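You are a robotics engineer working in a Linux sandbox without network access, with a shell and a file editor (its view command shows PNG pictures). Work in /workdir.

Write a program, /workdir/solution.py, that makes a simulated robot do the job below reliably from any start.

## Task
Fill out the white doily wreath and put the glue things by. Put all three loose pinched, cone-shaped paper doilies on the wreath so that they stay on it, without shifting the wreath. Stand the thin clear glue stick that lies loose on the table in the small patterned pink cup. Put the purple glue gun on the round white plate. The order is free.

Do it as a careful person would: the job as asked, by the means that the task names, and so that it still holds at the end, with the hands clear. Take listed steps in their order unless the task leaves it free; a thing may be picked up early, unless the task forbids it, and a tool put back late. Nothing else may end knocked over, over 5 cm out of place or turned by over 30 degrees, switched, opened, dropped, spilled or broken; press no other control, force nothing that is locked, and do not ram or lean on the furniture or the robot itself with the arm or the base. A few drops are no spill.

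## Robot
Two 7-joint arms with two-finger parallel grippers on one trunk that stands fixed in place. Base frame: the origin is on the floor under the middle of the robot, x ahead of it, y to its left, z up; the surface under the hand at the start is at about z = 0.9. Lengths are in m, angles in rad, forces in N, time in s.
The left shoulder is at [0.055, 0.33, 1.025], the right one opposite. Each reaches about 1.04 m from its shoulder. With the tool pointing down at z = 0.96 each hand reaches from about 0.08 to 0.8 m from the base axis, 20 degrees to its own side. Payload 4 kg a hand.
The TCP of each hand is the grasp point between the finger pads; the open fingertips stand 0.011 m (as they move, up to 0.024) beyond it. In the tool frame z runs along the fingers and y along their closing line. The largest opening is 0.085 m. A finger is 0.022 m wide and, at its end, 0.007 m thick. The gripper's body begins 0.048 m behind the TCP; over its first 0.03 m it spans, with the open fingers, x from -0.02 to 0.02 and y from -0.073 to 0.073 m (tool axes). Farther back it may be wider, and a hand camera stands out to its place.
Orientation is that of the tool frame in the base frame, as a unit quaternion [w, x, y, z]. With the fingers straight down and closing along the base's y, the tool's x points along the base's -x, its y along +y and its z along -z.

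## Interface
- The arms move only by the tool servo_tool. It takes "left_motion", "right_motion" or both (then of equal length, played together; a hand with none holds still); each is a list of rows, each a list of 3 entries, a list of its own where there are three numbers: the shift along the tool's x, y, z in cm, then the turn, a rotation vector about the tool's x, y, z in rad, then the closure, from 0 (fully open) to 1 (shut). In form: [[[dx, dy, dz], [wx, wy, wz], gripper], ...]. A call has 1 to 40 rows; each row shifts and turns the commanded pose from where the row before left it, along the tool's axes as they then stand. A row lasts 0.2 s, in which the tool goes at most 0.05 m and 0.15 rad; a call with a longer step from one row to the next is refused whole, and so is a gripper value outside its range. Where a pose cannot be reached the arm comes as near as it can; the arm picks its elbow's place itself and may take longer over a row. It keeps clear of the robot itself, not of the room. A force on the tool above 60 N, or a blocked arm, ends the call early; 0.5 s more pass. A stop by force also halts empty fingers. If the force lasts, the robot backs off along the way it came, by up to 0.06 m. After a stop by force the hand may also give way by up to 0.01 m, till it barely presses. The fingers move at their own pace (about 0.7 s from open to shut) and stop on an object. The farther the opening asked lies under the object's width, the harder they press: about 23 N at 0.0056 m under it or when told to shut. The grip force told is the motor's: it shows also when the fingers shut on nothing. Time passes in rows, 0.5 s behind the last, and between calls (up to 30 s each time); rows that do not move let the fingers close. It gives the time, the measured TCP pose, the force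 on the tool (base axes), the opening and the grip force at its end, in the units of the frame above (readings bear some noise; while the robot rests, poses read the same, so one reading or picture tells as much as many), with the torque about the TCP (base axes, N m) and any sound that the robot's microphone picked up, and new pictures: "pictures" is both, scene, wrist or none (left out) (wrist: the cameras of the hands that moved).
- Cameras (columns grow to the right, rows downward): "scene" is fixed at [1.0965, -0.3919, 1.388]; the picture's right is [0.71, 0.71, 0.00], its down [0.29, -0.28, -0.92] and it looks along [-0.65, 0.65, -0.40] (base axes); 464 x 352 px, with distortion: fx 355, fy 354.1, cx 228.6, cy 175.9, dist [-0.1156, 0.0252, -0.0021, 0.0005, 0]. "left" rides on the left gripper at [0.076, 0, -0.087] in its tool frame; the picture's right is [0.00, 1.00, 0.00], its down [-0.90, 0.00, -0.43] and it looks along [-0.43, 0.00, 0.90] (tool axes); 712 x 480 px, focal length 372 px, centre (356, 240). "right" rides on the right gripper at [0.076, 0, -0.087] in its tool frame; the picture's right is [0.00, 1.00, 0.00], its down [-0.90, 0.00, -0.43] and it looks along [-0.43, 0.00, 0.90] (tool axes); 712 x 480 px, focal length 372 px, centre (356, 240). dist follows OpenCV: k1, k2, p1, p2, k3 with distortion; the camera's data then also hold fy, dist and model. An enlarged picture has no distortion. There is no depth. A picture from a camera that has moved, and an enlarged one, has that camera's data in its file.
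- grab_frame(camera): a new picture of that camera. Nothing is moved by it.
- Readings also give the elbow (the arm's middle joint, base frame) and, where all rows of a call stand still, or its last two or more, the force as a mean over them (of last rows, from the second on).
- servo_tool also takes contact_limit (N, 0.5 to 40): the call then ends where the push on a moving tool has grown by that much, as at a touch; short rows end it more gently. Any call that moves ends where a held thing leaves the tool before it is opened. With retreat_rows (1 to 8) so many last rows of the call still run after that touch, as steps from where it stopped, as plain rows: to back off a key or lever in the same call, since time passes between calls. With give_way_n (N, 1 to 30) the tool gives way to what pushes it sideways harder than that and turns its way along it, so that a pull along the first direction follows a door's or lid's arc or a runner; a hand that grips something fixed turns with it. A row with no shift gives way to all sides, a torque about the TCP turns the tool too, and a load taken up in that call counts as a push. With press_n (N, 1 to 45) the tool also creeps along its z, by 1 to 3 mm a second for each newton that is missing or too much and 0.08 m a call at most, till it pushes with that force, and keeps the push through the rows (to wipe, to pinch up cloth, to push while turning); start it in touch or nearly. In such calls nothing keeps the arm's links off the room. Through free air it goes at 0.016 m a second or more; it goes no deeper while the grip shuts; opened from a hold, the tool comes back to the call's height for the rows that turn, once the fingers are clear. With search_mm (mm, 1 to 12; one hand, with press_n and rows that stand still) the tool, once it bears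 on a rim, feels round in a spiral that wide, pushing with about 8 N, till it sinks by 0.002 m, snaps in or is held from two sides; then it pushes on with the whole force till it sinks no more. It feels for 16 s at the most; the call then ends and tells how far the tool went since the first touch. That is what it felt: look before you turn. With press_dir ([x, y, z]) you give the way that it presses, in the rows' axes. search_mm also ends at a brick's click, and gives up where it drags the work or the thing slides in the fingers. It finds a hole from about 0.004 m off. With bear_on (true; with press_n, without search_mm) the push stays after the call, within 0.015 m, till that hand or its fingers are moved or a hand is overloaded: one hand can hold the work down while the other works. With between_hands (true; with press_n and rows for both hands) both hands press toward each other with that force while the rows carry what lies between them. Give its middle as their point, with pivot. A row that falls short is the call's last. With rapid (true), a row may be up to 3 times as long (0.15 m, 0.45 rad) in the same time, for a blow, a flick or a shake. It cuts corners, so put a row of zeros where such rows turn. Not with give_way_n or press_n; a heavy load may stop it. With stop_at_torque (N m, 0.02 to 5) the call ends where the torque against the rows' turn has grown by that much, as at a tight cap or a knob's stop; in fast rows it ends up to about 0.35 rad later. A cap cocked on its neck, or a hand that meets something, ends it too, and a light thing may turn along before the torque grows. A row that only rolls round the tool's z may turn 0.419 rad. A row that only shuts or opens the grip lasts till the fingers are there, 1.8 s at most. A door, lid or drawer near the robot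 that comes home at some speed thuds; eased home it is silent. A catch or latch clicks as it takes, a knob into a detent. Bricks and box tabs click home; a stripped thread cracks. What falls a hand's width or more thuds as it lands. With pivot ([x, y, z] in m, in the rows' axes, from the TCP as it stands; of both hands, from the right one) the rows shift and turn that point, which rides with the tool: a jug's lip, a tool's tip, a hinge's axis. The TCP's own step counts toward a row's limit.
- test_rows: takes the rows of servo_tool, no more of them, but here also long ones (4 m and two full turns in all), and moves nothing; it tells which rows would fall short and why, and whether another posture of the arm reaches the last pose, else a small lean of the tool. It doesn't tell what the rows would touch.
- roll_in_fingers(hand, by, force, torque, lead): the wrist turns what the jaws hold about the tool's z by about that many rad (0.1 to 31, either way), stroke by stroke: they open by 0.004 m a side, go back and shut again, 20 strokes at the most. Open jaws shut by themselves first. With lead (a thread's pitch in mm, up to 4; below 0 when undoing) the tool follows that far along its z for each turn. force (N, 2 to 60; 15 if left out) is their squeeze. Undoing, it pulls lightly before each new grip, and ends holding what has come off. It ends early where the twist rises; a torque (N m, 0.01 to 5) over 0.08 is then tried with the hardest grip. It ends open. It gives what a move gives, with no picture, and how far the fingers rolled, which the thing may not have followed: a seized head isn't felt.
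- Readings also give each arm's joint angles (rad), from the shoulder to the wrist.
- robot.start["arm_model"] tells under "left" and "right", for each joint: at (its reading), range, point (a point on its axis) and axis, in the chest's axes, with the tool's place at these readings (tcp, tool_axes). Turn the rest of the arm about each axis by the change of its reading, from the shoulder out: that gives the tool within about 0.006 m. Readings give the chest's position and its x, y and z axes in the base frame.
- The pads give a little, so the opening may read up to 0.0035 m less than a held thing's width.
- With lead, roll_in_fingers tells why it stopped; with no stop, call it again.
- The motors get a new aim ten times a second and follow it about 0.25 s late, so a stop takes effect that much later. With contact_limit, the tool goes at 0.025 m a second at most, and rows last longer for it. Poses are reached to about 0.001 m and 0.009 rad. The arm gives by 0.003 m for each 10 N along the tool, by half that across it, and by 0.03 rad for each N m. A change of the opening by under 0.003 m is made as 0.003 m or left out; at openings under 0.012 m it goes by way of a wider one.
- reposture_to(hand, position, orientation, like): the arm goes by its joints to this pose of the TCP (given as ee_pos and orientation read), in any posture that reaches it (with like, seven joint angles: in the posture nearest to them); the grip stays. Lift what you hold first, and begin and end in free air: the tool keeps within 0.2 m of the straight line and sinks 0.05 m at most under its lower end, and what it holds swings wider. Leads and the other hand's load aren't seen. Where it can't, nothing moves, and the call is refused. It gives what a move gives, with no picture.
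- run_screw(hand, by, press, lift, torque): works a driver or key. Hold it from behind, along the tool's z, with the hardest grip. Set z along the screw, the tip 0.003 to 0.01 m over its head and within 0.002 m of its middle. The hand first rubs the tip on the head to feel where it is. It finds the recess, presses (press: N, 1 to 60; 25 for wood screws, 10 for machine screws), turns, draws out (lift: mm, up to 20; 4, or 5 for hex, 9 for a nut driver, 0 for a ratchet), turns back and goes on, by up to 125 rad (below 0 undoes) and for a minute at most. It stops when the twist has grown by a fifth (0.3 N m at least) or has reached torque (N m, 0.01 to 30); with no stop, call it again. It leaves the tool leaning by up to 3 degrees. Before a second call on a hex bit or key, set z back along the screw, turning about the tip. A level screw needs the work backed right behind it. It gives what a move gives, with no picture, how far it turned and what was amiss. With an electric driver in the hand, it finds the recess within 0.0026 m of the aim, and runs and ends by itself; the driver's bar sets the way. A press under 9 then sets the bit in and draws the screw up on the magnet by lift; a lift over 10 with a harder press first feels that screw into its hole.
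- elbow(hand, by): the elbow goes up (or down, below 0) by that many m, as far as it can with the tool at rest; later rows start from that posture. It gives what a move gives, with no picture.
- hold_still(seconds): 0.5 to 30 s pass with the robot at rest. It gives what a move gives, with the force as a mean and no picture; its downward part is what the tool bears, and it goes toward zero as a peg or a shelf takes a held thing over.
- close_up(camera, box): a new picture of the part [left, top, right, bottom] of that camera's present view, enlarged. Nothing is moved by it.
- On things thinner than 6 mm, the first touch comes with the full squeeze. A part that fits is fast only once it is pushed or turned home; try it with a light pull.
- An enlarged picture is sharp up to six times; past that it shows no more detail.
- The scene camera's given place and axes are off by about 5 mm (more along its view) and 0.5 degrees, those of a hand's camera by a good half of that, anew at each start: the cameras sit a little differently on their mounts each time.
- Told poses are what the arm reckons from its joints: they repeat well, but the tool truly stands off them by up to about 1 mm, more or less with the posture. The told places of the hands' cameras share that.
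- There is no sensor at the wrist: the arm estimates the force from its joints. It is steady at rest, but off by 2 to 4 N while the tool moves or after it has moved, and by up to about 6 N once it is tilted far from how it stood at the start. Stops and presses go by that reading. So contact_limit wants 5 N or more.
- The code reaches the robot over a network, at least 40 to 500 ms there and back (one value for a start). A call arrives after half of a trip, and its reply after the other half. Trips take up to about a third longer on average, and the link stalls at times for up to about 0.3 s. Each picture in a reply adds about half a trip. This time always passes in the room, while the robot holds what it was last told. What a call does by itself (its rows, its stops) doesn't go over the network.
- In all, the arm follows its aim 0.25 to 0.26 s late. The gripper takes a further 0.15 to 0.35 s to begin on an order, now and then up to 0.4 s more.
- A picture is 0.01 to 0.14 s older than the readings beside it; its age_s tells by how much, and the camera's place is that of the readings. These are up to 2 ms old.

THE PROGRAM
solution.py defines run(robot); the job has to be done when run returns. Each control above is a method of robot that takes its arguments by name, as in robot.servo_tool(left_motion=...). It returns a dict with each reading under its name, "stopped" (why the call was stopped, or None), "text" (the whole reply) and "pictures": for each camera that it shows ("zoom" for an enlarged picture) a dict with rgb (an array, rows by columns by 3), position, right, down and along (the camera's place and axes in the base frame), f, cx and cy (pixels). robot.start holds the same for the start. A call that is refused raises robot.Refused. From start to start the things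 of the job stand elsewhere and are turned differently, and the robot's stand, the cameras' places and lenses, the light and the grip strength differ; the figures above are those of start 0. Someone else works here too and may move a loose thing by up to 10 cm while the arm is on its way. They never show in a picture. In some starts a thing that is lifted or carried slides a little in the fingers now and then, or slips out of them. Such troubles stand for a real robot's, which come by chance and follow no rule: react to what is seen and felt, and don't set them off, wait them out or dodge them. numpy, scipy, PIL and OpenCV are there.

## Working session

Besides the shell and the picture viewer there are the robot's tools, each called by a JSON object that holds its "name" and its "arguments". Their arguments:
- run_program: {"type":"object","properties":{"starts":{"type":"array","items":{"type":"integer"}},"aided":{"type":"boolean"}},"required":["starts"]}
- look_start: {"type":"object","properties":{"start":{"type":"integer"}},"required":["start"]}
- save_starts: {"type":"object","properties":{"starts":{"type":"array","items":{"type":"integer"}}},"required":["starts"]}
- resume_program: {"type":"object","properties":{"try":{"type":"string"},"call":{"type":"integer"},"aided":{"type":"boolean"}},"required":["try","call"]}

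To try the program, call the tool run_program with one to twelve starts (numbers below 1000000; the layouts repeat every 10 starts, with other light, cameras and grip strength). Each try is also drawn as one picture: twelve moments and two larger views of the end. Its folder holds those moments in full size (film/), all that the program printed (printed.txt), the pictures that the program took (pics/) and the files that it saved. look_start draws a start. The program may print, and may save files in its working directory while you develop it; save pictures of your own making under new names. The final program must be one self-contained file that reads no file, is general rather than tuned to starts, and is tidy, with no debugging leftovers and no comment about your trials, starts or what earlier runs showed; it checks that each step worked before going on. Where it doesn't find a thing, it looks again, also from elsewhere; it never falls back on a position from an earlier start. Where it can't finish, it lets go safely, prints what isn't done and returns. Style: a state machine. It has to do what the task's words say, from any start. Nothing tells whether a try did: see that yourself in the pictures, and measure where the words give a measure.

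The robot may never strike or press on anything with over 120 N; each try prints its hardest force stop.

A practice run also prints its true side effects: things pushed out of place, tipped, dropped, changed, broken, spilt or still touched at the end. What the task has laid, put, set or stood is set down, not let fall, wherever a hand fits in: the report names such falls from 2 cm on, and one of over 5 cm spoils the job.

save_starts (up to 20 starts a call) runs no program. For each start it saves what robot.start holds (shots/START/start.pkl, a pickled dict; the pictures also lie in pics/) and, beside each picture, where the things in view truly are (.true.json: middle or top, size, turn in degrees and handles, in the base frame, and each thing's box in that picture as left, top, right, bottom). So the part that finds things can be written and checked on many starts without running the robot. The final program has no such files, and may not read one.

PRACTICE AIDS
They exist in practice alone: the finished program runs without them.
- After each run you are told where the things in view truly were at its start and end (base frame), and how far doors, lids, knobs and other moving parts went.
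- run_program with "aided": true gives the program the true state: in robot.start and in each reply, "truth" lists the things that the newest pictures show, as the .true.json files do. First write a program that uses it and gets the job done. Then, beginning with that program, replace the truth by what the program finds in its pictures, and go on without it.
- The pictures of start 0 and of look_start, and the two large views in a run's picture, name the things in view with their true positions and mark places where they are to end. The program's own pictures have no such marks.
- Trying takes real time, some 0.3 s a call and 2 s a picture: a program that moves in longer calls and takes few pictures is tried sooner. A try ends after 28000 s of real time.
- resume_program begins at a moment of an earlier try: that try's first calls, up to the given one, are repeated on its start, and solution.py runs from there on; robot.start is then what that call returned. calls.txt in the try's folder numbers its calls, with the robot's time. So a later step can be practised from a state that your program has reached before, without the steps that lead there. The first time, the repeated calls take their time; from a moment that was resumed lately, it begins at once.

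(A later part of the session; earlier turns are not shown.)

```bash
cd /workdir && cat src/c_find.py
```

```text
# ---------------------------------------------------------------- finding things

def find_wreath(scan):
    """A broad, high heap of paper with a foam ring on it that is brighter than the paper on either side."""
    picture = scan.references[0]
    paper = np.zeros(picture.grey.shape, bool)
    u, v = picture.project(scan.points[scan.pale & (scan.points[:, 2] > TABLE + 0.035)]).astype(int).T
    paper[v.clip(0, picture.size[1] - 1), u.clip(0, picture.size[0] - 1)] = True
    chart = Chart.level(picture, TABLE + RING_HEIGHT - 0.01, 0.003)
    heap, = chart.rings(picture, grown(paper, 4), (0.06, 0.19))
    ring, inside, outside = chart.rings(
        picture, picture.grey, (RING_RADIUS - 0.011, RING_RADIUS + 0.011),
        (RING_RADIUS - 0.028, RING_RADIUS - 0.016), (RING_RADIUS + 0.016, RING_RADIUS + 0.028), in_view=0.55)
    centre, score = chart.peak((1 - np.maximum(inside, outside) / ring) * np.clip(heap - 0.3, 0, None))
    if DEBUG: print('ring', centre, score)
    return SimpleNamespace(centre=at_height(centre, TABLE)) if score > 0.015 else None


def find_plate(picture, near=None):
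    """A disc of the plate's size with no wood in it and wood round it."""
    chart = Chart.level(picture, TABLE + PLATE_HEIGHT, 0.003, near, 0.25)
    middle, rim, around = chart.rings(
        picture, picture.thing, (0, PLATE_RADIUS - 0.01), (PLATE_RADIUS - 0.009, PLATE_RADIUS - 0.001),
        (PLATE_RADIUS + 0.001, PLATE_RADIUS + 0.009), in_view=0.3)
    centre, score = chart.peak(np.minimum(middle, rim) - around)
    if DEBUG: print('plate', centre, score)
    return SimpleNamespace(centre=at_height(centre, TABLE)) if score > 0.62 else None


def find_cup(picture, near=None):
    """A thin white rim at the cup's height with pink under it, if its wall shows."""
    chart = Chart.level(picture, TABLE + CUP_HEIGHT - 0.001, 0.0012, near, 0.16)
    rim, inside, outside = chart.rings(
        picture, picture.blue, (CUP_RADIUS - 0.003, CUP_RADIUS), (CUP_RADIUS - 0.009, CUP_RADIUS - 0.005),
        (CUP_RADIUS + 0.0015, CUP_RADIUS + 0.005), in_view=0.7)
    centre, contrast = chart.peak((rim - np.maximum(inside, outside)) / (rim + 40))
    aside = at_height(picture.position - centre, 0)
    wall = np.array([centre - depth * UP + (CUP_RADIUS - 0.002) * heading(bearing(aside) + angle)
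                     for depth in np.linspace(0.015, 0.045, 8) for angle in np.linspace(-0.8, 0.8, 9)])
    from_above = np.linalg.norm(aside) < 0.4 * (picture.position[2] - centre[2])
    if DEBUG: print('cup', centre, contrast, from_above, picture.share(picture.pink, wall))
    if contrast > 0.22 and (from_above or (picture.share(picture.pink, wall) or 0) > 0.15):
        return SimpleNamespace(centre=at_height(centre, TABLE))
    return None


def holds_stick(picture, cup):
    """Whether a bright bar crosses the cup's dark inside, seen from above."""
    chart = Chart(cup + CUP_HEIGHT * UP, 0.03, 0.0005)
    grey = cv2.GaussianBlur(chart.lay(picture, picture.grey), (0, 0), 1.5)
    radius = apart(chart.points(*np.indices(grey.shape)), cup)
    bar = cv2.morphologyEx(grey, cv2.MORPH_TOPHAT, disc(0.006 / chart.cell))
    rim = np.median(grey[np.abs(radius - CUP_RADIUS + 0.002) < 0.001])
    if DEBUG: print('   bar in cup', np.percentile(bar[radius < 0.014], 94) / rim)
    return np.percentile(bar[radius < 0.014], 94) > 0.16 * rim


def best_bar(picture, layer, chart, angles):
    """Score, middle and bearing of what is most like a lone bright bar of the stick's size."""
    cells = lambda size: int(round(size / chart.cell))
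    pair = lambda a, by, axis: (np.roll(a, cells(by), axis), np.roll(a, -cells(by), axis))
    border, found = cells(STICK_LENGTH / 2 + 0.011), []
    for angle in angles:
        turned = chart.turned(angle)
        laid = turned.lay(picture, layer)
        mean = lambda length, width: cv2.blur(laid, (cells(length) | 1, cells(width) | 1))
        halves = pair(mean(STICK_LENGTH / 2, 0.005), STICK_LENGTH / 4, 1)
        flanks = pair(mean(STICK_LENGTH, 0.003), 0.008, 0)
        caps = pair(mean(0.008, 0.009), STICK_LENGTH / 2 + 0.007, 1)
        score = (0.5 * np.minimum(*halves) + 0.25 * sum(halves) - 0.3 * np.maximum(*flanks)
                 - 0.2 * sum(flanks) - 0.15 * sum(caps))
        centre, score = turned.peak(np.pad(score[border:-border, border:-border], border))
        found.append((score, centre, angle))
    return max(found, key=lambda bar: bar[0])


def find_stick(picture, near=None):
    """A pale bar of the stick's length and width on the wood; unlike the cord, it has a free end."""
    layer = np.where(picture.valid, picture.paleness - 0.4, 0)
    chart = Chart.level(picture, TABLE + STICK_RADIUS, 0.002, near, 0.18)
    for _ in range(3):
        _, centre, angle = best_bar(picture, layer, chart, np.arange(0, np.pi, 0.06))
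        score, centre, angle = best_bar(picture, layer, Chart(centre, 0.075, 0.0005), angle + np.linspace(-0.06, 0.06, 13))
        along, across = heading(angle), heading(angle + np.pi / 2)
        patch = lambda s, t: centre + np.multiply.outer(s, along)[:, None] + np.multiply.outer(t, across)
        profile = np.median(picture.sample(picture.paleness, patch(
            np.linspace(-0.042, 0.042, 43), np.linspace(-0.008, 0.008, 33))), 0)
        width = 0.0005 * (profile > (profile.max() + profile.min()) / 2).sum()
        free_ends = [picture.sample(picture.wood, patch(
            end * np.linspace(0.056, 0.066, 6), np.linspace(-0.012, 0.012, 13))).all() for end in (-1, 1)]
        if DEBUG: print('stick', centre, np.degrees(angle), score, width, profile.max(), free_ends)
        if score < 0.3:
            break
        if 0.0052 < width < 0.0092 and any(free_ends):
            return SimpleNamespace(centre=at_height(centre, TABLE), along=along,
                                   points=patch(np.linspace(-0.047, 0.047, 33), np.zeros(1))[:, 0])
        outline = picture.project(patch(np.array([-0.05, 0.05]), np.array([-0.01, 0.01])).reshape(-1, 3))
        cv2.fillConvexPoly(layer, cv2.convexHull(outline.astype(np.int32)), 0)
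    return None


def find_held_stick(picture, background, tcp, frame, grip):
    """A point on the held stick and its direction, in the tool frame, from side views with and without it."""
    colours = cv2.split(cv2.GaussianBlur(picture.rgb.astype(np.float32) - background.rgb, (0, 0), 1.0))
    stations = np.linspace(0.024, 0.072, 25)[:, None]
    offsets = np.arange(-17, 18)[:, None, None] * 0.001
    best = (0, None, None)
    for angle in np.radians(np.arange(-10, 101)):
        along = np.array([np.sin(angle), 0, np.cos(angle)])
        across = np.cross([0, 1, 0], along)
        points = tcp + (grip + stations * along + offsets * across) @ frame.T
        strip = ndimage.uniform_filter1d(np.dstack([picture.sample(c, points) for c in colours]), 3, 0)
        middle, left, right = strip[6:-6], strip[:-12], strip[12:]
        ridge = (np.maximum(((middle - left) * (middle - right)).sum(2), 0) ** 0.25).mean(1)
        k = np.argmax(ridge)
        if ridge[k] > best[0]:
            best = ridge[k], grip + offsets[k + 6, 0] * across, along
    if DEBUG: print('held', best, np.degrees(np.arctan2(best[2][0], best[2][2])))
    return best[1:] if best[0] > 3.8 else None


def find_gun(scan):
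    """The largest purple patch, with the height of its top."""
    picture = scan.references[0]
    labels, count = ndimage.label(grown(picture.purple, 3))
    if count == 0:
        return None
    patch = labels == 1 + np.argmax(np.bincount(labels.ravel())[1:])
    points = thin_out(scan.points[picture.sample(patch, scan.points) & scan.purple], 0.002)
    if len(points) < 20:
        return None
    top = np.percentile(points[:, 2], 90)
    v, u = np.nonzero(patch & picture.purple)
    outline = thin_out(picture.lift(u, v, np.full(len(u), (TABLE + top) / 2)), 0.003)
    if DEBUG: print('gun', outline.mean(0), top, len(outline), len(points))
    if len(outline) < 90:
        return None
    return SimpleNamespace(centre=at_height(outline.mean(0), TABLE), outline=outline, points=points, top=top,
                           pictures=scan.pictures)


def apex_of(points):
    """The point through which the tangent planes of a cone's surface pass."""
    near = points[cKDTree(points).query(points, 25)[1]]
    near -= near.mean(1, keepdims=True)
    spread, axes = np.linalg.eigh(near.transpose(0, 2, 1) @ near / 25)
    normals, mean = axes[:, :, 0], points.mean(0)
    weights = flat = 1 / (1 + spread[:, 0] / 0.0006 ** 2)
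    for _ in range(8):
        weighted = normals.T * weights
        apex = mean + np.linalg.solve(weighted @ normals + 0.002 * weights.sum() * np.eye(3),
                                      weighted @ ((points - mean) * normals).sum(1))
        weights = flat / (1 + (((points - apex) * normals).sum(1) / 0.004) ** 2)
    return apex


def find_doilies(scan, explained):
    """Lumps of lacy paper of a doily's size on the table; the weight of each lies toward its apex."""
    loose = scan.pale & ~explained & (scan.points[:, 2] > TABLE - 0.002) & (scan.points[:, 2] < TABLE + 0.12)
    points, grain = scan.points[loose], scan.grain[loose]
    if len(points) == 0:
        return []
    cells = ((points[:, :2] - points[:, :2].min(0)) / 0.003).astype(int)
    counts = np.zeros(cells.max(0) + 1, int)
    np.add.at(counts, tuple(cells.T), 1)
    labels, count = ndimage.label(grown(counts > 2, 1), np.ones((3, 3)))
    label, doilies = labels[tuple(cells.T)], []
    for k in np.nonzero(np.bincount(label, minlength=count + 1)[1:] > 300)[0] + 1:
        lump = thin_out(points[label == k], 0.003, 2)
        if len(lump) < 80:
            continue
        outline = cv2.convexHull(lump[:, :2].astype(np.float32))
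        narrow, wide = sorted(cv2.minAreaRect(outline)[1])
        foot, top = np.percentile(lump[:, 2], [3, 98]) - TABLE
        if not (narrow > 0.022 and 0.04 < wide < 0.21 and foot < 0.04 and 0.025 < top < 0.11):
            continue
        moments = cv2.moments(outline)
        centre = np.array([moments["m10"] / moments["m00"], moments["m01"] / moments["m00"], TABLE])
        picture, lace = scan.references[0], grain[label == k].mean()
        around = picture.share(picture.top, centre + circle(0.7 * wide)) or 0
        if DEBUG: print('lump', centre, len(lump), 'size %.3f %.3f top %.3f lace %.4f around %.2f' % (narrow, wide, np.percentile(lump[:, 2], 98), lace, around))
        if lace > 0.0135 and around > 0.2:
            toward = at_height(apex_of(lump) - centre, 0)
            centre += toward * min(0.42, 0.022 / np.linalg.norm(toward))
            doilies.append(SimpleNamespace(centre=centre, points=lump))
    return doilies
```

```bash
cd /workdir && cat src/d_plan.py
```

```text
# ---------------------------------------------------------------- what is known of the table

def filled_ring(centre, inner, outer, height):
    x, y = np.mgrid[-outer:outer:0.003, -outer:outer:0.003].reshape(2, -1)
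    keep = (np.hypot(x, y) >= inner) & (np.hypot(x, y) <= outer)
    return at_height(centre, TABLE + height) + np.column_stack([x, y, 0 * x])[keep]


def line(a, b, gap=0.01):
    return np.linspace(a, b, int(np.linalg.norm(b - a) / gap) + 2)


class Relief:
    """The heights of the things on the table, widened by a margin."""
    CELL, CORNER, SHAPE = 0.003, np.array([-0.3, -0.9]), np.array([540, 600])

    def __init__(self, points, margin=0.006):
        points = points[points[:, 2] > TABLE + 0.011]
        self.grid = np.zeros(self.SHAPE, np.float32)
        np.maximum.at(self.grid, self.index(points), points[:, 2])
        self.grid = cv2.dilate(self.grid, disc(round(margin / self.CELL)))

    def index(self, points):
        cells = np.clip(((points[..., :2] - self.CORNER) / self.CELL).astype(int), 0, self.SHAPE - 1)
        return cells[..., 0], cells[..., 1]

    def under(self, points):
        return self.grid[self.index(points)]

    def clashes(self, points):
        return int((points[..., 2] < self.under(points) + 0.004).sum())

    def sunk(self, points):
        """How far the points would have to rise to clear the things and the table."""
        return float((np.maximum(self.under(points), TABLE) - points[:, 2]).max())

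    def clear_along(self, poses, body):
        """Whether points that ride with the tool pass all things on the way through the poses."""
        return not any(self.clashes(p + body @ R.T) for p, R in between(poses, 0.006, 0.08))


class World:
    """The newest sightings of the things, and points on all that stands on the table."""

    def __init__(self):
        self.sightings = {name: [] for name in ("wreath", "plate", "cup", "stick", "gun", "doily")}
        self.cloud = np.empty((0, 3))
        self.bare_wreath = None

    def place(self, name):
        return self.sightings[name][0].centre if self.sightings[name] else None

    def absorb(self, scan):
        """Take in a scan, and tell what it shows by name."""
        new = crowded(thin_out(scan.points, 0.003, 2), 0.009, 5)
        self.cloud = thin_out(np.vstack([self.cloud[scan.not_seen_through(self.cloud)], new]), 0.003)
        picture = scan.references[0]
        found = {"wreath": find_wreath(scan), "plate": find_plate(picture), "cup": find_cup(picture),
                 "stick": find_stick(picture), "gun": find_gun(scan)}
        found = {name: [thing] if thing and in_work_area(thing.centre) else [] for name, thing in found.items()}
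        self.sightings.update({name: things for name, things in found.items() if things})
        for stick in found["stick"]:
            self.cloud = away_from(stick.points, self.cloud, 0.008)
        found["doily"] = find_doilies(scan, self.explains(scan.points))
        self.sightings["doily"] = found["doily"] + [
            old for old in self.sightings["doily"]
            if not picture.sample(picture.wood, old.centre)
            and all(apart(old.centre, new.centre) > 0.06 for new in found["doily"])]
        return found

    def explains(self, points):
        """Which of the points belong to the wreath, the plate or the cup."""
        known = np.zeros(len(points), bool)
        if self.sightings["wreath"]:
            wreath = self.place("wreath")
            known = apart(points, wreath) < WREATH_RADIUS
            if self.bare_wreath is not None:
                known &= Relief(wreath + self.bare_wreath, margin=0.015).under(points) > 0
        for name, radius, top in (("plate", PLATE_RADIUS, PLATE_HEIGHT), ("cup", CUP_RADIUS + 0.005, STICK_LENGTH)):
            if self.sightings[name]:
                known |= (apart(points, self.place(name)) < radius + 0.005) & (points[:, 2] < TABLE + top + 0.008)
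        return known

    def doilies_on_wreath(self, scan):
        """What has come since the first close look at the wreath: the lumps on it, and one in its hole or None."""
        wreath, points = self.place("wreath"), thin_out(scan.points, 0.003, 2)
        points = points[apart(points, wreath) < WREATH_RADIUS]
        if self.bare_wreath is None:
            self.bare_wreath = np.vstack([points, filled_ring(wreath, *RING_SHAPE),
                                          filled_ring(wreath, 0, RING_RADIUS, 0.02)]) - wreath
        before = Relief(wreath + self.bare_wreath, margin=0.009).under(points)
        new = points[(before > 0) & (points[:, 2] > np.maximum(before + 0.008, TABLE + 0.04))]
        lump = lambda part: SimpleNamespace(centre=at_height(part.mean(0), TABLE), points=part)
        radius = apart(new, wreath)
        sunk = lump(new[radius < HOLE_RADIUS]) if (radius < HOLE_RADIUS - 0.02).sum() > 110 else None
        laid, rest = [], new[radius > RING_SHAPE[0]]
        while len(rest):
            crowd = cKDTree(rest[:, :2]).query_ball_point(rest[:, :2], 0.045, return_length=True)
            if DEBUG: print('   on wreath', len(rest), crowd.max(), rest[crowd.argmax()] - wreath, 'hole', (radius < 0.06).sum())
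            if crowd.max() < 150:
                break
            laid.append(lump(rest[apart(rest, rest[crowd.argmax()]) < 0.06]))
            rest = rest[apart(rest, laid[-1].centre) > 0.075]
        return laid, sunk

    def forget(self, name, place):
        self.sightings[name] = [thing for thing in self.sightings[name] if apart(thing.centre, place) > 0.01]

    def relief(self, without=None, margin=0.006):
        """Plain white things give few points, so their shapes are filled in.  without: points to leave out."""
        cloud = self.cloud if without is None else away_from(without, self.cloud, 0.015)
        shapes = {"plate": (0, PLATE_RADIUS, PLATE_HEIGHT), "cup": (0, CUP_RADIUS + 0.004, CUP_HEIGHT + 0.002),
                  "wreath": RING_SHAPE}
        parts = [filled_ring(self.place(name), *shape) for name, shape in shapes.items() if self.sightings[name]]
        if self.bare_wreath is not None and self.sightings["wreath"]:
            parts.append(self.place("wreath") + self.bare_wreath)
        return Relief(np.vstack([cloud, *parts]), margin)


# ---------------------------------------------------------------- planning grasps

def slanted_grasp(model, relief, centre, along):
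    """The easiest grasp at an end of the lying stick, leant so that it can then be stood up; or None."""
    grasps = []
    for outward in (along, -along):
        R = leaning_frame(bearing(outward), SLANT)
        p = centre - (STICK_LENGTH / 2 - STICK_BUTT) * outward - R @ PAD_CORNER
        ease = model.ease((p, R), (p + 0.12 * UP, R))
        if ease > 0.15 and not relief.clashes(p + hand_points(STICK_OPENING) @ R.T):
            grasps.append((ease, p, R))
    ends = centre + np.outer([-1, 1], along) * STICK_LENGTH / 2
    if not grasps or relief.clashes(line(*ends, 0.004)):
        return None
    return max(grasps, key=lambda grasp: grasp[0])


def turning_grasps(model, relief, roomy, stick):
    """Grasps from above on the lying stick as (position, frame, opening), those with most room first."""
    grasps = []
    for forward, lean in product((stick.along, -stick.along), np.radians([0, 22, -22])):
        R = leaning_frame(bearing(forward), lean)
        p = stick.centre - R @ [-HALF_PAD * np.sign(lean), 0, FINGERTIP]
        if model.ease((p, R), (p + 0.12 * UP, R)) < 0.1:
            continue
        for opening, offset in product((STICK_OPENING, 0.021), np.linspace(-0.044, 0.044, 12)):
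            hand = p + offset * forward + hand_points(opening) @ R.T
            cost = (10 * relief.clashes(hand) + 0.3 * roomy.clashes(hand) + abs(offset) / 0.04
                    + 3 * abs(lean) + 40 * (opening < STICK_OPENING))
            grasps.append((cost, p + offset * forward, R, opening))
    return [grasp[1:] for grasp in sorted(grasps, key=lambda grasp: grasp[0])]


def plan_turning(model, world, stick, picture):
    """A grasp, its opening, and the poses that slide and turn the stick to where a slanted grasp fits."""
    relief, roomy = world.relief(), world.relief(margin=0.015)
    body, shut = line(*np.outer([-0.5, 0.5], STICK_LENGTH * stick.along), 0.004), hand_points(0.008)
    room = filled_ring(np.zeros(3), 0, STICK_LENGTH / 2, 0)[::7] * [1, 1, 0]
    shifts = []
    for shift in sorted(np.mgrid[-0.15:0.151:0.015, -0.15:0.151:0.015, 0:1].reshape(3, -1).T, key=np.linalg.norm):
        centre = stick.centre + shift
        on_table = picture.share(picture.top, centre + circle(STICK_LENGTH / 2 + 0.025)) or 0
        if on_table > 0.9 and not roomy.clashes(centre + room):
            rubs = [relief.clashes(point + body) for point in line(stick.centre, centre, 0.005)]
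            if np.diff(rubs).max() <= 0:
                shifts.append(shift)

    @lru_cache
    def good_turns(shift):
        """The turns after which a slanted grasp fits the stick so shifted, best first."""
        grasps = [(slanted_grasp(model, roomy, stick.centre + shift, rotation(angle * UP) @ stick.along), angle)
                  for angle in np.radians(np.arange(-120, 121, 15))]
        ranked = sorted((0.01 * abs(angle) - min(grasp[0], 0.3), angle) for grasp, angle in grasps if grasp)
        return [rotation(angle * UP) for cost, angle in ranked if cost < -0.2]

    for (p, R, opening), shift in product(turning_grasps(model, relief, roomy, stick)[:16], shifts[:40]):
        rubs = [roomy.clashes(point + shut @ R.T) for point in line(p, p + shift, 0.006)]
        if max(rubs) > rubs[0] or rubs[-1] > 0:
            continue
        for spin in good_turns(tuple(shift)):
            way = [(p, R), (p + shift, R), (stick.centre + shift + spin @ (p - stick.centre), spin @ R)]
            if (model.ease(way[2]) > 0.18 and model.ease(*way) > 0.05
                    and roomy.clear_along(way[1:], hand_points(STICK_OPENING))):
                return way, opening
    raise Setback("there is no room to turn the stick")


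def lowered_into(relief, cup, R, tip):
    """The place of the TCP with the stick's tip (from the TCP) just over the cup's floor and the fingers clear."""
    p = cup + (CUP_FLOOR + 0.004) * UP - tip
    return p + max(relief.sunk(p + hand_points(0.022) @ R.T) + 0.003, 0) * UP


def plan_standing(model, relief, cup, grip, along, sides):
    """The easiest pose in which the held stick stands in the cup, and the bearing of its camera side."""
    tip, best = grip + (STICK_LENGTH - STICK_BUTT) * along, (0.03, None)
    for tilt, side in product(np.radians([0, 8, -8]), sides):
        R = leaning_frame(side, tilt - np.arctan2(along[0], along[2]))
        p = lowered_into(relief, cup, R, R @ tip)
        ease = model.ease((p, R), (p + OVER_CUP, R), (p + WELL_OVER_CUP, R)) - 2 * abs(tilt)
        if ease > best[0] and (p + R @ tip)[2] < TABLE + CUP_FLOOR + 0.017:
            best = ease, (p, R, side)
    if best[1] is None:
        raise Setback("the stick cannot be stood in the cup as it is held")
    return best[1]


def side_view(model, target, side):
    """The easiest pose from which a camera sees the plane through target with that bearing."""
    poses = []
    for angle in np.radians([90, -90, 70, -70, 110, -110]):
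        for lean in np.radians([-20, -10]):
            R = leaning_frame(side + angle, lean)
            p = target - R @ (CAMERA + 0.37 * CAMERA_AXIS)
            poses.append((min(model.ease((p, R)), 0.2) + 0.1 * abs(np.sin(angle)) - 0.1 * lean, p, R))
    return max(poses, key=lambda pose: pose[0])[1:]


def pinches(relief, doily):
    """Ways to take the doily's upper edge between the pads, best first, as (position, frame, opening)."""
    points = crowded(doily.points, 0.007, 8)
    top = points[:, 2].max()
    crest = points[(points[:, 2] > Relief(points).under(points) - 0.005) & (points[:, 2] > top - 0.035)]
    seeds = thin_out(crest, 0.011)
    ground = np.maximum(relief.under(seeds[:, None] + circle(0.012, 8)).max(1), TABLE)
    points = points[points[:, 2] > seeds[:, 2].min() - BITE - 0.012].astype(np.float32)
    offsets = points - seeds[:, None].astype(np.float32)
    tilts, ranked = np.radians([0, 15, -15, 30, -30, 45, -45]), []
    for azimuth, roll, lean in product(np.radians(np.arange(0, 180, 15)), tilts[:5], tilts):
        R = leaning_frame(azimuth, lean) @ rotation([roll, 0, 0])
        x, y, z = np.moveaxis(offsets @ R.astype(np.float32), -1, 0)
        strip = np.abs(x) < HALF_PAD + 0.002
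        edge = np.where(strip & (np.abs(y) < 0.012), z, 0).min(1)
        for opening, cost in ((0.042, 0), (0.08, 4)):
            floor = ground + 0.004 + HALF_PAD * abs(R[2, 0]) + (opening / 2 + 0.008) * abs(R[2, 1])
            tip = np.minimum(edge + BITE, (floor - seeds[:, 2]) / R[2, 2])
            between = strip & (z < tip[:, None]) & (np.abs(y) < opening / 2 + 0.014)
            count = np.maximum(between.sum(1), 1)
            mean = lambda a: (a * between).sum(1) / count
            middle = mean(y)
            off = np.abs(y - middle[:, None])
            in_the_way = (strip & (z < tip[:, None] + 0.003) & (off > opening / 2 - 0.006)
                          & (off < opening / 2 + 0.014)).sum(1)
            p = seeds + np.outer(middle, R[:, 1]) + np.outer(tip - FINGERTIP, R[:, 2])
            score = (3 * np.minimum(count / 110, 1) - np.sqrt(mean(off ** 2)) / 0.002 - np.abs(mean(x)) / 0.003
                     - 0.4 * in_the_way - (edge + BITE - tip) / 0.006 - apart(p, doily.centre) / 0.025
                     - (top - p[:, 2]) / 0.015 - 2.5 * (roll ** 2 + lean ** 2) - cost)
            ranked += [(score[k], p[k], R, opening) for k in np.argsort(-score)[:3]]
    ranked.sort(key=lambda pinch: -pinch[0])
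    for score, p, R, opening in ranked[:700]:
        if DEBUG: doily.score = score
        yield p, R, opening
        yield p, R * [-1, -1, 1], opening


def wreath_spots(relief, wreath, taken, source):
    """Places just outside the ring for the next doily, best first: well supported, and leaving room for the rest."""
    spots = wreath + circle(LAYING_RADIUS)
    footprint = filled_ring(np.zeros(3), 0, 0.05, 0)
    level = np.clip((relief.under(spots[:, None] + footprint) - TABLE - 0.04) / 0.05, 0, 1).mean(1)
    worth = level - 0.3 * apart(spots, source)
    free = [k for k in np.argsort(-worth) if all(apart(spots[k], other.centre) > SPACING for other in taken)]
    roomy = [group for group in combinations(free, max(DOILIES - len(taken), 1))
             if all(apart(spots[a], spots[b]) > SPACING for a, b in combinations(group, 2))]
    group = max(roomy, key=lambda group: worth[list(group)].sum(), default=[])
    if DEBUG: print('   worth', np.round(worth, 2), [int(g) for g in group])
    return spots[sorted(group, key=lambda k: -apart(spots[k], source)) + free[:8]]


def layings(relief, doily, p, R, wreath, spots):
    """Poses that rest the doily so held on one of the spots, each with a place to come down from.

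    Lifted paper swings under the fingers.  It is best turned so that the swing runs along the ring,
    and comes down at a slant that undoes the swing.
    """
    swing = at_height(p + 0.012 * R[:, 2] - doily.centre, 0)
    foot = max(doily.points[:, 2].max() - 0.08 - TABLE, 0)
    for spot in spots:
        across_ring = lambda angle: abs(unit(spot - wreath) @ rotation(angle * UP) @ swing)
        for angle in sorted(np.radians(np.arange(-100, 101, 20)), key=lambda a: across_ring(a) / 0.012 + abs(a)):
            spin = rotation(angle * UP)
            laid = spot + (doily.points - doily.centre) @ spin.T
            lift = np.clip(np.percentile(relief.under(laid) - laid[:, 2], 92), 0.068 - foot / 2, 0.105)
            rest, slant = spot + spin @ (p - doily.centre) + lift * UP, 0.04 * UP - 1.3 * spin @ swing
            if DEBUG: doily.spot, doily.angle, doily.across = spot, angle, across_ring(angle)
            if relief.clashes(laid + lift * UP + slant) < 0.05 * len(laid):
                yield rest, spin @ R, rest + slant


def plan_doily(model, relief, doily, wreath, spots):
    """A pinch, its opening, and a way to lay the doily so held; or None."""
    for p, R, opening in pinches(relief, doily):
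        paper, hand = (doily.points - p) @ R, hand_points(opening)
        crushed = sum(((paper > lo - 0.003) & (paper < hi + 0.003)).all(1).sum() for lo, hi in hand_boxes(opening))
        if (crushed > 6 or relief.clashes(p + hand @ R.T)
                or model.ease((p, R), (p - STANDOFF * R[:, 2], R), (p + 0.14 * UP, R)) < 0.12):
            continue
        for p1, R1, above in layings(relief, doily, p, R, wreath, spots):
            if (not relief.clashes(p1 + hand @ R1.T - 0.008 * UP)
                    and model.ease((p1, R1), (above + 0.03 * UP, R1), (p1 - 0.08 * R1[:, 2], R1), (p, R)) > 0.12):
                return (p, R), opening, (p1, R1, above)
    return None


def gun_grasps(gun):
    """Grasps from above across a part of the body with even sides and no trigger by it, best first."""
    chart = Chart(at_height(gun.centre, gun.top - 0.015), 0.11, 0.001)
    bodies = [ndimage.binary_fill_holes(shrunk(grown(picture.purple, 5), 5)) for picture in gun.pictures]
    rows, ranked = np.arange(chart.n)[:, None], []
    for angle in np.radians(np.arange(0, 180, 3)):
        turned = chart.turned(angle)
        body = np.mean([turned.lay(*pair) for pair in zip(gun.pictures, bodies)], 0) > 0.6
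        other = np.min([turned.lay(picture, picture.pale) for picture in gun.pictures], 0) > 0.5
        low, high = body.argmax(0), chart.n - 1 - body[::-1].argmax(0)
        beside = (other & ~grown(body, 3) & (rows > low - 15) & (rows < high + 15)).sum(0)
        for column in range(12, chart.n - 12, 3):
            pad = slice(column - 12, column + 13)
            width = (high[pad].max() - low[pad].min()) * chart.cell
            if width < 0.055:
                middle = (low[pad] + high[pad]) / 2
                p = turned.points((high[pad].max() + low[pad].min()) / 2, column)
                cost = (apart(p, gun.centre) / 0.01 + middle.std() / 0.5 + (high[pad] - low[pad]).std() / 3
                        + width / 0.005 + min(beside[pad].sum() / 15, 8))
                ranked.append((cost, at_height(p, max(gun.top - 0.018, TABLE + FINGERTIP + 0.002)), angle, width))
    for _, p, angle, width in sorted(ranked, key=lambda grasp: grasp[0])[:150]:
        for opening in (min(width + 0.034, MAX_OPENING), width + 0.018):
            yield p, [leaning_frame(side, 0.0) for side in (angle, angle + np.pi)], opening


def plan_gun(model, relief, gun, plate):
    """A grasp, and the pose in which the gun so held rests on the middle of the plate."""
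    for p, frames, opening in gun_grasps(gun):
        hand = hand_points(opening)
        for angle, R in product(np.radians([0, 25, -25, 50, -50]), frames):
            spin = rotation(angle * UP)
            p1, R1 = plate + spin @ (p - gun.centre) + PLATE_FLOOR * UP, spin @ R
            if (not relief.clashes(p + 0.018 * UP * (p[2] < TABLE + 0.04) + hand @ R.T)
                    and model.ease((p, R), (p + 0.1 * UP, R), (p1, R1), (p1 + 0.1 * UP, R1)) > 0.15):
                return (p, R), opening, (p1, R1)
    raise Setback("no grasp on the gun is in reach")
```

```bash
cd /workdir && cat src/e_job.py
```

```text
# ---------------------------------------------------------------- the job

class Job:
    """The state machine.  Each state is a method that returns the next one.

    Every chore runs look -> pick -> put -> look, and only a look can declare it done.
    """
    CHORES = {"stick": "the glue stick is not in the cup",
              "doilies": "not all doilies are on the wreath",
              "gun": "the glue gun is not on the plate"}
    ROUNDS = {"stick": 10, "doilies": 14, "gun": 7, "inspection": 3}
    STATIONS = [(0.27, 0.17), (0.65, 0.17), (0.33, -0.05), (0.62, -0.05), (0.3, 0.4), (0.8, 0.1)]
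    VIEWS = {"wreath": (0.58, 3), "plate": (0.4, 3), "cup": (0.32, 3), "stick": (0.3, 3),
             "gun": (0.3, 3), "doily": (0.29, 6)}  # distance, number of pictures

    def __init__(self, robot):
        link = SimpleNamespace(robot=robot, reply=robot.start)
        self.arm, self.helper = Arm(link, "left"), Arm(link, "right")
        self.world = World()
        self.done, self.rounds = set(), Counter()
        self.chore = self.plan = self.held = self.last_scan = None
        self.passed_over = self.mismatches = 0

    def run(self):
        state = self.survey
        while state:
            if DEBUG: self.log(state.__name__)
            try:
                state = state()
            except Exception as trouble:
                print(f"{state.__name__}: {trouble}")
                if DEBUG: isinstance(trouble, Setback) or print(traceback.format_exc())
                self.rounds[self.chore] += 3 * isinstance(trouble, Missing)
                state = {self.recover: self.finish, self.finish: None}.get(state, self.recover)

    def log(self, text):
        print(f"[{self.arm.link.reply['t']:.0f}] {text}", np.round(self.arm.position, 3), self.arm.width)

    # -- moving

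    def park_helper(self):
        helper = self.helper
        pose = np.array([0.36, -0.42, TABLE + 0.32]), leaning_frame(np.radians(30), np.radians(25))
        if not (helper.is_at(*pose) or helper.reposture(*pose)):
            helper.move((at_height(helper.position, TABLE + 0.36), helper.frame))
            helper.move(*helper.swing(pose))

    def unwind(self):
        """Bring the empty hand high over the table and the arm back into its elbow-up posture."""
        arm, home = self.arm, self.arm.viewpoint(at_height(self.STATIONS[0], TABLE), 0.48)
        if arm.position[2] < TABLE + 0.2:
            arm.move((at_height(arm.position, TABLE + 0.2), arm.frame))
        arm.move((home[0], arm.frame))
        arm.reposture(*home)

    def move(self, *poses, may_touch=False, **options):
        arrived = self.arm.move(*poses, **options)
        self.check_grip()
        if self.arm.blocked or not (arrived or may_touch):
            raise Setback(self.arm.stopped or "the hand fell short of its pose")

    def touch_down(self, p, R, beyond=0.0):
        """Sink gently to p or beyond, till the hand or its load meets something; an early stop may be noise."""
        for limit in (5, 7):
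            self.move((p - beyond * UP, R), may_touch=True, step=0.003, contact_limit=limit)
            if self.arm.position[2] < p[2] + 0.004:
                break

    def travel(self, p, R, clearance=0.02, step=0.04, turn=0.13, **options):
        """Go over the things on the way, no higher than the hand and its load need."""
        held = self.held
        body = np.vstack([hand_points(0.03), held.body]) if held else hand_points(MAX_OPENING)
        relief = self.world.relief(without=held.points if held else None, margin=0.018)
        way = between([self.arm.pose, *self.arm.swing((p, R))], 0.8 * step, turn)
        heights = upper_hull([q[2] + max(relief.sunk(q + body @ frame.T) + clearance, 0) for q, frame in way])
        self.move(*[(at_height(q, z), frame) for (q, frame), z in zip(way, heights)], (p, R),
                  step=step, turn=turn, **options)

    def check_grip(self):
        if self.held and self.arm.width < 0.4 * self.held.width:
            self.held = None
            raise Setback("it slipped out of the fingers")

    def take(self, points, least, most):
        """Shut the fingers on the thing at these points, whose width lies between least and most."""
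        self.arm.grip(0)
        if not least <= self.arm.width <= most:
            raise Setback(f"the fingers shut to {self.arm.width:.4f} m")
        (p, R), self.mismatches = self.arm.pose, 0
        self.held = SimpleNamespace(width=self.arm.width, points=points, body=(points - p) @ R, home=(p, R))

    def let_go(self, opening, back=0.07):
        """Open the fingers and draw them straight back."""
        self.held = None
        self.arm.grip(opening)
        self.move((self.arm.position - back * self.arm.frame[:, 2], self.arm.frame), step=0.015)

    # -- looking

    def photograph(self, target, distance, count=3):
        """Pictures from a small circle over target."""
        if self.arm.twisted:
            self.unwind()
        p, R = self.arm.viewpoint(at_height(target, TABLE), distance)
        p[2] += max(self.world.relief(margin=0.05).sunk(p + hand_points(MAX_OPENING) @ R.T) + 0.02, 0)
        self.arm.set_opening(MAX_OPENING)
        pictures = []
        for aside in circle(0.04 if count > 3 else 0.023, count):
            if pictures:
                self.move((p + aside, R), picture=True)
            else:
                self.travel(p + aside, R, picture=True)
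            pictures.append(self.arm.picture())
        return pictures

    def scan(self, *view):
        """What such pictures show, by name."""
        self.last_scan = Scan(self.photograph(*view))
        return self.world.absorb(self.last_scan)

    def look_at(self, name, choice=0, search=True):
        """A close look at a thing.  Where it is not at its last place, search the table, or give None."""
        stations, sightings = list(self.STATIONS) * search, self.world.sightings
        for _ in range(14):
            if sightings[name]:
                places = sorted((thing.centre for thing in sightings[name]),
                                key=lambda place: apart(place, self.arm.model.shoulder))
                aim = places[choice % len(places)]
                self.world.forget(name, aim)
                for thing in self.scan(aim, *self.VIEWS[name])[name]:
                    if apart(thing.centre, aim) < 0.025:
                        return thing
            elif stations:
                stations.sort(key=lambda station: apart(station, self.arm.position))
                self.scan(stations.pop(0), 0.48)
        if search:
            raise Missing(f"the {name} is nowhere to be seen")
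        return None

    def confirm(self, mask, points, tolerance):
        """Make sure that a thing has not been moved since it was looked at."""
        picture = self.arm.picture()
        if not picture.still_shows(mask(picture), points, tolerance + 0.002 * self.mismatches):
            self.mismatches += 1
            raise Setback("a thing is no longer where it was seen")

    # -- states: the frame

    def survey(self):
        arm, (near, far) = self.arm, self.STATIONS[:2]
        self.park_helper()
        arm.reposture(*arm.viewpoint(at_height(far, TABLE), 0.48))
        pictures = self.photograph(far, 0.48)
        arm.mount = mount_error(pictures, *arm.pose, arm.width)
        self.scan(far, 0.48)
        self.scan(near, 0.48)
        return self.choose

    def choose(self):
        for self.chore, state in (("stick", self.look_at_stick), ("doilies", self.look_at_doilies),
                                  ("gun", self.look_at_gun), ("inspection", self.inspect)):
            if self.chore not in self.done and self.rounds[self.chore] < self.ROUNDS[self.chore]:
                self.rounds[self.chore] += 1
                return state
        return self.finish

    def inspect(self):
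        """Look over the whole table once more, and take up again what has not held."""
        near, far = (self.scan(station, 0.48) for station in self.STATIONS[:2])
        gun, plate = self.world.place("gun"), self.world.place("plate")
        doubts = {"stick": near["stick"] or not near["cup"], "doilies": near["doily"] or far["doily"],
                  "gun": gun is None or plate is None or apart(gun, plate) > 0.06}
        reopened = {chore for chore in self.done if doubts[chore] and self.rounds["inspection"] < 3}
        self.done = self.done - reopened if reopened else self.done | {"inspection"}
        return self.choose

    def recover(self):
        """Put back what is held, open the fingers, and bring the hand up into free air."""
        arm = self.arm
        if self.held:
            p, R = self.held.home
            try:
                if apart(arm.position, p) > 0.01:
                    self.travel(p + 0.02 * UP, R, step=0.025)
                self.touch_down(p, R)
            except Setback:
                if self.held:
                    arm.move((at_height(arm.position, p[2]), arm.frame), step=0.003, contact_limit=5)
            self.held = None
        if arm.closure == 1:
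            arm.grip(self.plan.opening)
        if arm.position[2] < TABLE + 0.2:
            arm.move((arm.position - 0.04 * arm.frame[:, 2], arm.frame), step=0.02)
        self.park_helper()
        self.unwind()
        return self.choose

    def finish(self):
        undone = [text for chore, text in self.CHORES.items() if chore not in self.done]
        print("Not done: " + "; ".join(undone) + "." if undone else "All done.")
        if self.arm.position[2] < TABLE + 0.25:
            self.arm.grip(0.06)
            self.arm.move((at_height(self.arm.position, TABLE + 0.25), self.arm.frame), step=0.02)

    # -- states: the glue stick

    def look_at_stick(self):
        cup = self.look_at("cup").centre
        if sum(holds_stick(picture, cup) for picture in self.last_scan.pictures) >= 2:
            self.done.add("stick")
            return self.choose
        stick = self.look_at("stick")
        grasp = slanted_grasp(self.arm.model, self.world.relief(), stick.centre, stick.along)
        if grasp:
            self.plan = SimpleNamespace(grasp=grasp[1:], opening=STICK_OPENING, points=stick.points, cup=cup)
            return self.lift_stick
        way, opening = plan_turning(self.arm.model, self.world, stick, self.last_scan.references[0])
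        self.plan = SimpleNamespace(grasp=way[0], opening=opening, points=stick.points, way=way, stick=stick)
        return self.turn_stick

    def take_stick(self):
        """Feel for the table with the fingers round the stick, and shut them just clear of it."""
        p, R = self.plan.grasp
        pale = lambda picture: picture.valid & (picture.paleness > 0.35)
        self.arm.set_opening(self.plan.opening)
        self.travel(p + 0.04 * UP, R, picture=True)
        self.confirm(pale, self.plan.points, 0.008)
        self.move((p + 0.012 * UP, R), may_touch=True, step=0.005, contact_limit=8)
        self.touch_down(p, R, beyond=0.012)
        if abs(self.arm.position[2] - p[2]) > 0.008:
            raise Setback("the fingers did not meet the table by the stick")
        self.move((self.arm.position + 0.001 * UP, R), picture=True)
        self.confirm(pale, self.plan.points, 0.008)
        self.take(self.plan.points, 0.004, 0.011)

    def turn_stick(self):
        """Slide and turn the stick on the table, so that it can be taken at a slant."""
        self.take_stick()
        z, ((p0, R0), _, (p1, R1)) = self.arm.position[2], self.plan.way
        self.move(*[(at_height(p, z + 0.003), R) for p, R in self.plan.way], step=0.012, turn=0.1)
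        self.move((at_height(p1, z + 0.001), R1))
        self.held = None
        self.arm.grip(0.016)
        self.let_go(STICK_OPENING, back=0.04)
        self.plan.stick.centre = p1 + R1 @ R0.T @ (self.plan.stick.centre - p0)
        return self.choose

    def lift_stick(self):
        plan = self.plan
        plan.grip = PAD_CORNER + STICK_RADIUS * plan.grasp[1].T @ UP
        plan.relief = self.world.relief(without=plan.cup + circle(0.015), margin=0.003)
        p, R, plan.side = plan_standing(self.arm.model, plan.relief, plan.cup, plan.grip,
                                        np.array([np.sin(SLANT), 0, np.cos(SLANT)]), np.radians(np.arange(0, 360, 10)))
        self.take_stick()
        self.move((self.arm.position + 0.03 * UP, self.arm.frame), step=0.01)
        self.travel(p + WELL_OVER_CUP, R, clearance=0.025, step=0.025, turn=0.1)
        return self.stand_stick

    def stand_stick(self):
        """See from the side how the stick sits in the fingers, line it up with the cup, and lower it."""
        plan, arm, helper = self.plan, self.arm, self.helper
        helper.move(*helper.swing(side_view(helper.model, plan.cup + 0.12 * UP, plan.side)), picture=True)
        background = helper.picture()
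        self.move((arm.position + OVER_CUP - WELL_OVER_CUP, arm.frame), step=0.015)
        for _ in range(4):
            picture = helper.picture()
            self.check_grip()
            cup, seen = find_cup(picture, plan.cup), find_held_stick(picture, background, *arm.pose, plan.grip)
            if seen is None or cup is None or apart(cup.centre, plan.cup) > 0.015:
                raise Setback("the stick or the cup is not where it should be")
            grip, along = (plan.grip + seen[0]) / 2, seen[1]
            butt, tip = (arm.position + arm.frame @ (grip + length * along)
                         for length in (0, STICK_LENGTH - STICK_BUTT))
            if apart(tip, plan.cup) < 0.006 and apart(butt, plan.cup) < 0.018:
                break
            p, R, _ = plan_standing(arm.model, plan.relief, plan.cup, grip, along,
                                    plan.side + np.radians([0, 10, -10, 20, -20]))
            self.move((p + OVER_CUP, R), step=0.01, turn=0.06)
        else:
            raise Setback("the stick does not line up with the cup")
        p, R = lowered_into(plan.relief, plan.cup, arm.frame, tip - arm.position), arm.frame
        self.move((at_height(p, arm.position[2]), R))
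        self.touch_down(p, R)
        if arm.position[2] > p[2] + 0.02:
            raise Setback("the stick did not go into the cup")
        self.let_go(0.022)
        self.move((arm.position + 0.07 * UP, R))
        self.park_helper()
        return self.choose

    # -- states: the doilies

    def look_at_doilies(self):
        wreath = self.look_at("wreath").centre
        laid, sunk = self.world.doilies_on_wreath(self.last_scan)
        doily = self.look_at("doily", choice=self.passed_over, search=not sunk and len(laid) < DOILIES)
        if doily is None and sunk:
            self.scan(sunk.centre, 0.36, 6)
            doily = self.world.doilies_on_wreath(self.last_scan)[1] or sunk
        if doily is None:
            self.done.add("doilies")
            return self.choose
        relief = self.world.relief(without=doily.points)
        plan = plan_doily(self.arm.model, relief, doily, wreath, wreath_spots(relief, wreath, laid, doily.centre))
        if plan is None:
            self.passed_over += 1
            raise Setback("no pinch on the doily is in reach")
        grasp, opening, laying = plan
        if DEBUG: print('   plan', doily.centre, grasp[0], grasp[1][:, 1], grasp[1][:, 2], opening, 'score %.1f' % doily.score, 'az %.0f' % np.degrees(bearing(doily.spot - wreath)), 'lift %.3f' % (laying[0][2] - grasp[0][2]), 'turn %.0f across %.3f' % (np.degrees(doily.angle), doily.across))
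        self.plan = SimpleNamespace(grasp=grasp, opening=opening, laying=laying, doily=doily, wreath=wreath)
        return self.pick_doily

    def pick_doily(self):
        (p, R), doily = self.plan.grasp, self.plan.doily
        self.arm.set_opening(self.plan.opening)
        self.travel(p - STANDOFF * R[:, 2], R, picture=True)
        self.confirm(lambda picture: picture.thing, doily.points, 0.006)
        self.move((p, R), step=0.012, picture=True)
        self.confirm(lambda picture: picture.thing, doily.points, 0.006)
        self.take(doily.points, 0.0006, 0.03)
        self.move((p + 0.06 * UP, R), step=0.012)
        return self.lay_doily

    def lay_doily(self):
        p, R, above = self.plan.laying
        self.travel(above, R, clearance=0.06, step=0.022, turn=0.1, picture=True)
        skirt = self.world.bare_wreath[apart(self.world.bare_wreath, [0, 0]) > RING_RADIUS]
        self.confirm(lambda picture: picture.thing, self.plan.wreath + skirt, 0.012)
        self.touch_down(p, R)
        self.let_go(max(0.034, self.plan.opening - 0.01))
        self.world.forget("doily", self.plan.doily.centre)
        return self.choose

    # -- states: the glue gun

    def look_at_gun(self):
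        plate = self.look_at("plate").centre
        gun = self.look_at("gun")
        if np.percentile(apart(gun.outline, plate), 98) < PLATE_RADIUS - 0.008:
            self.done.add("gun")
            return self.choose
        points = np.vstack([gun.points, gun.outline * [1, 1, 0] + TABLE * UP])
        grasp, opening, setting = plan_gun(self.arm.model, self.world.relief(without=points), gun, plate)
        self.plan = SimpleNamespace(grasp=grasp, opening=opening, setting=setting, gun=gun, points=points, plate=plate)
        return self.pick_gun

    def pick_gun(self):
        (p, R), gun = self.plan.grasp, self.plan.gun
        self.arm.set_opening(self.plan.opening)
        self.travel(p + 0.065 * UP, R, picture=True)
        self.confirm(lambda picture: picture.purple, gun.points, 0.01)
        self.touch_down(p, R)
        if self.arm.position[2] > p[2] + 0.012:
            raise Setback("a finger met something above the gun")
        self.confirm(lambda picture: picture.purple, gun.points, 0.01)
        self.take(self.plan.points, 0.012, 0.06)
        return self.set_gun_down

    def set_gun_down(self):
        p, R = self.plan.setting
        self.travel(p + 0.032 * UP, R, clearance=0.018, step=0.02, turn=0.08, picture=True)
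        plate = find_plate(self.arm.picture(), self.plan.plate)
        if plate and apart(plate.centre, self.plan.plate) > 0.012:
            p = p + plate.centre - self.plan.plate
            self.world.sightings["plate"] = [plate]
            self.move((p + 0.032 * UP, R), step=0.015)
        self.touch_down(p, R, beyond=0.014)
        self.let_go(self.plan.opening)
        self.plan.gun.centre = self.world.place("plate")
        return self.choose


def run(robot):
    Job(robot).run()
```

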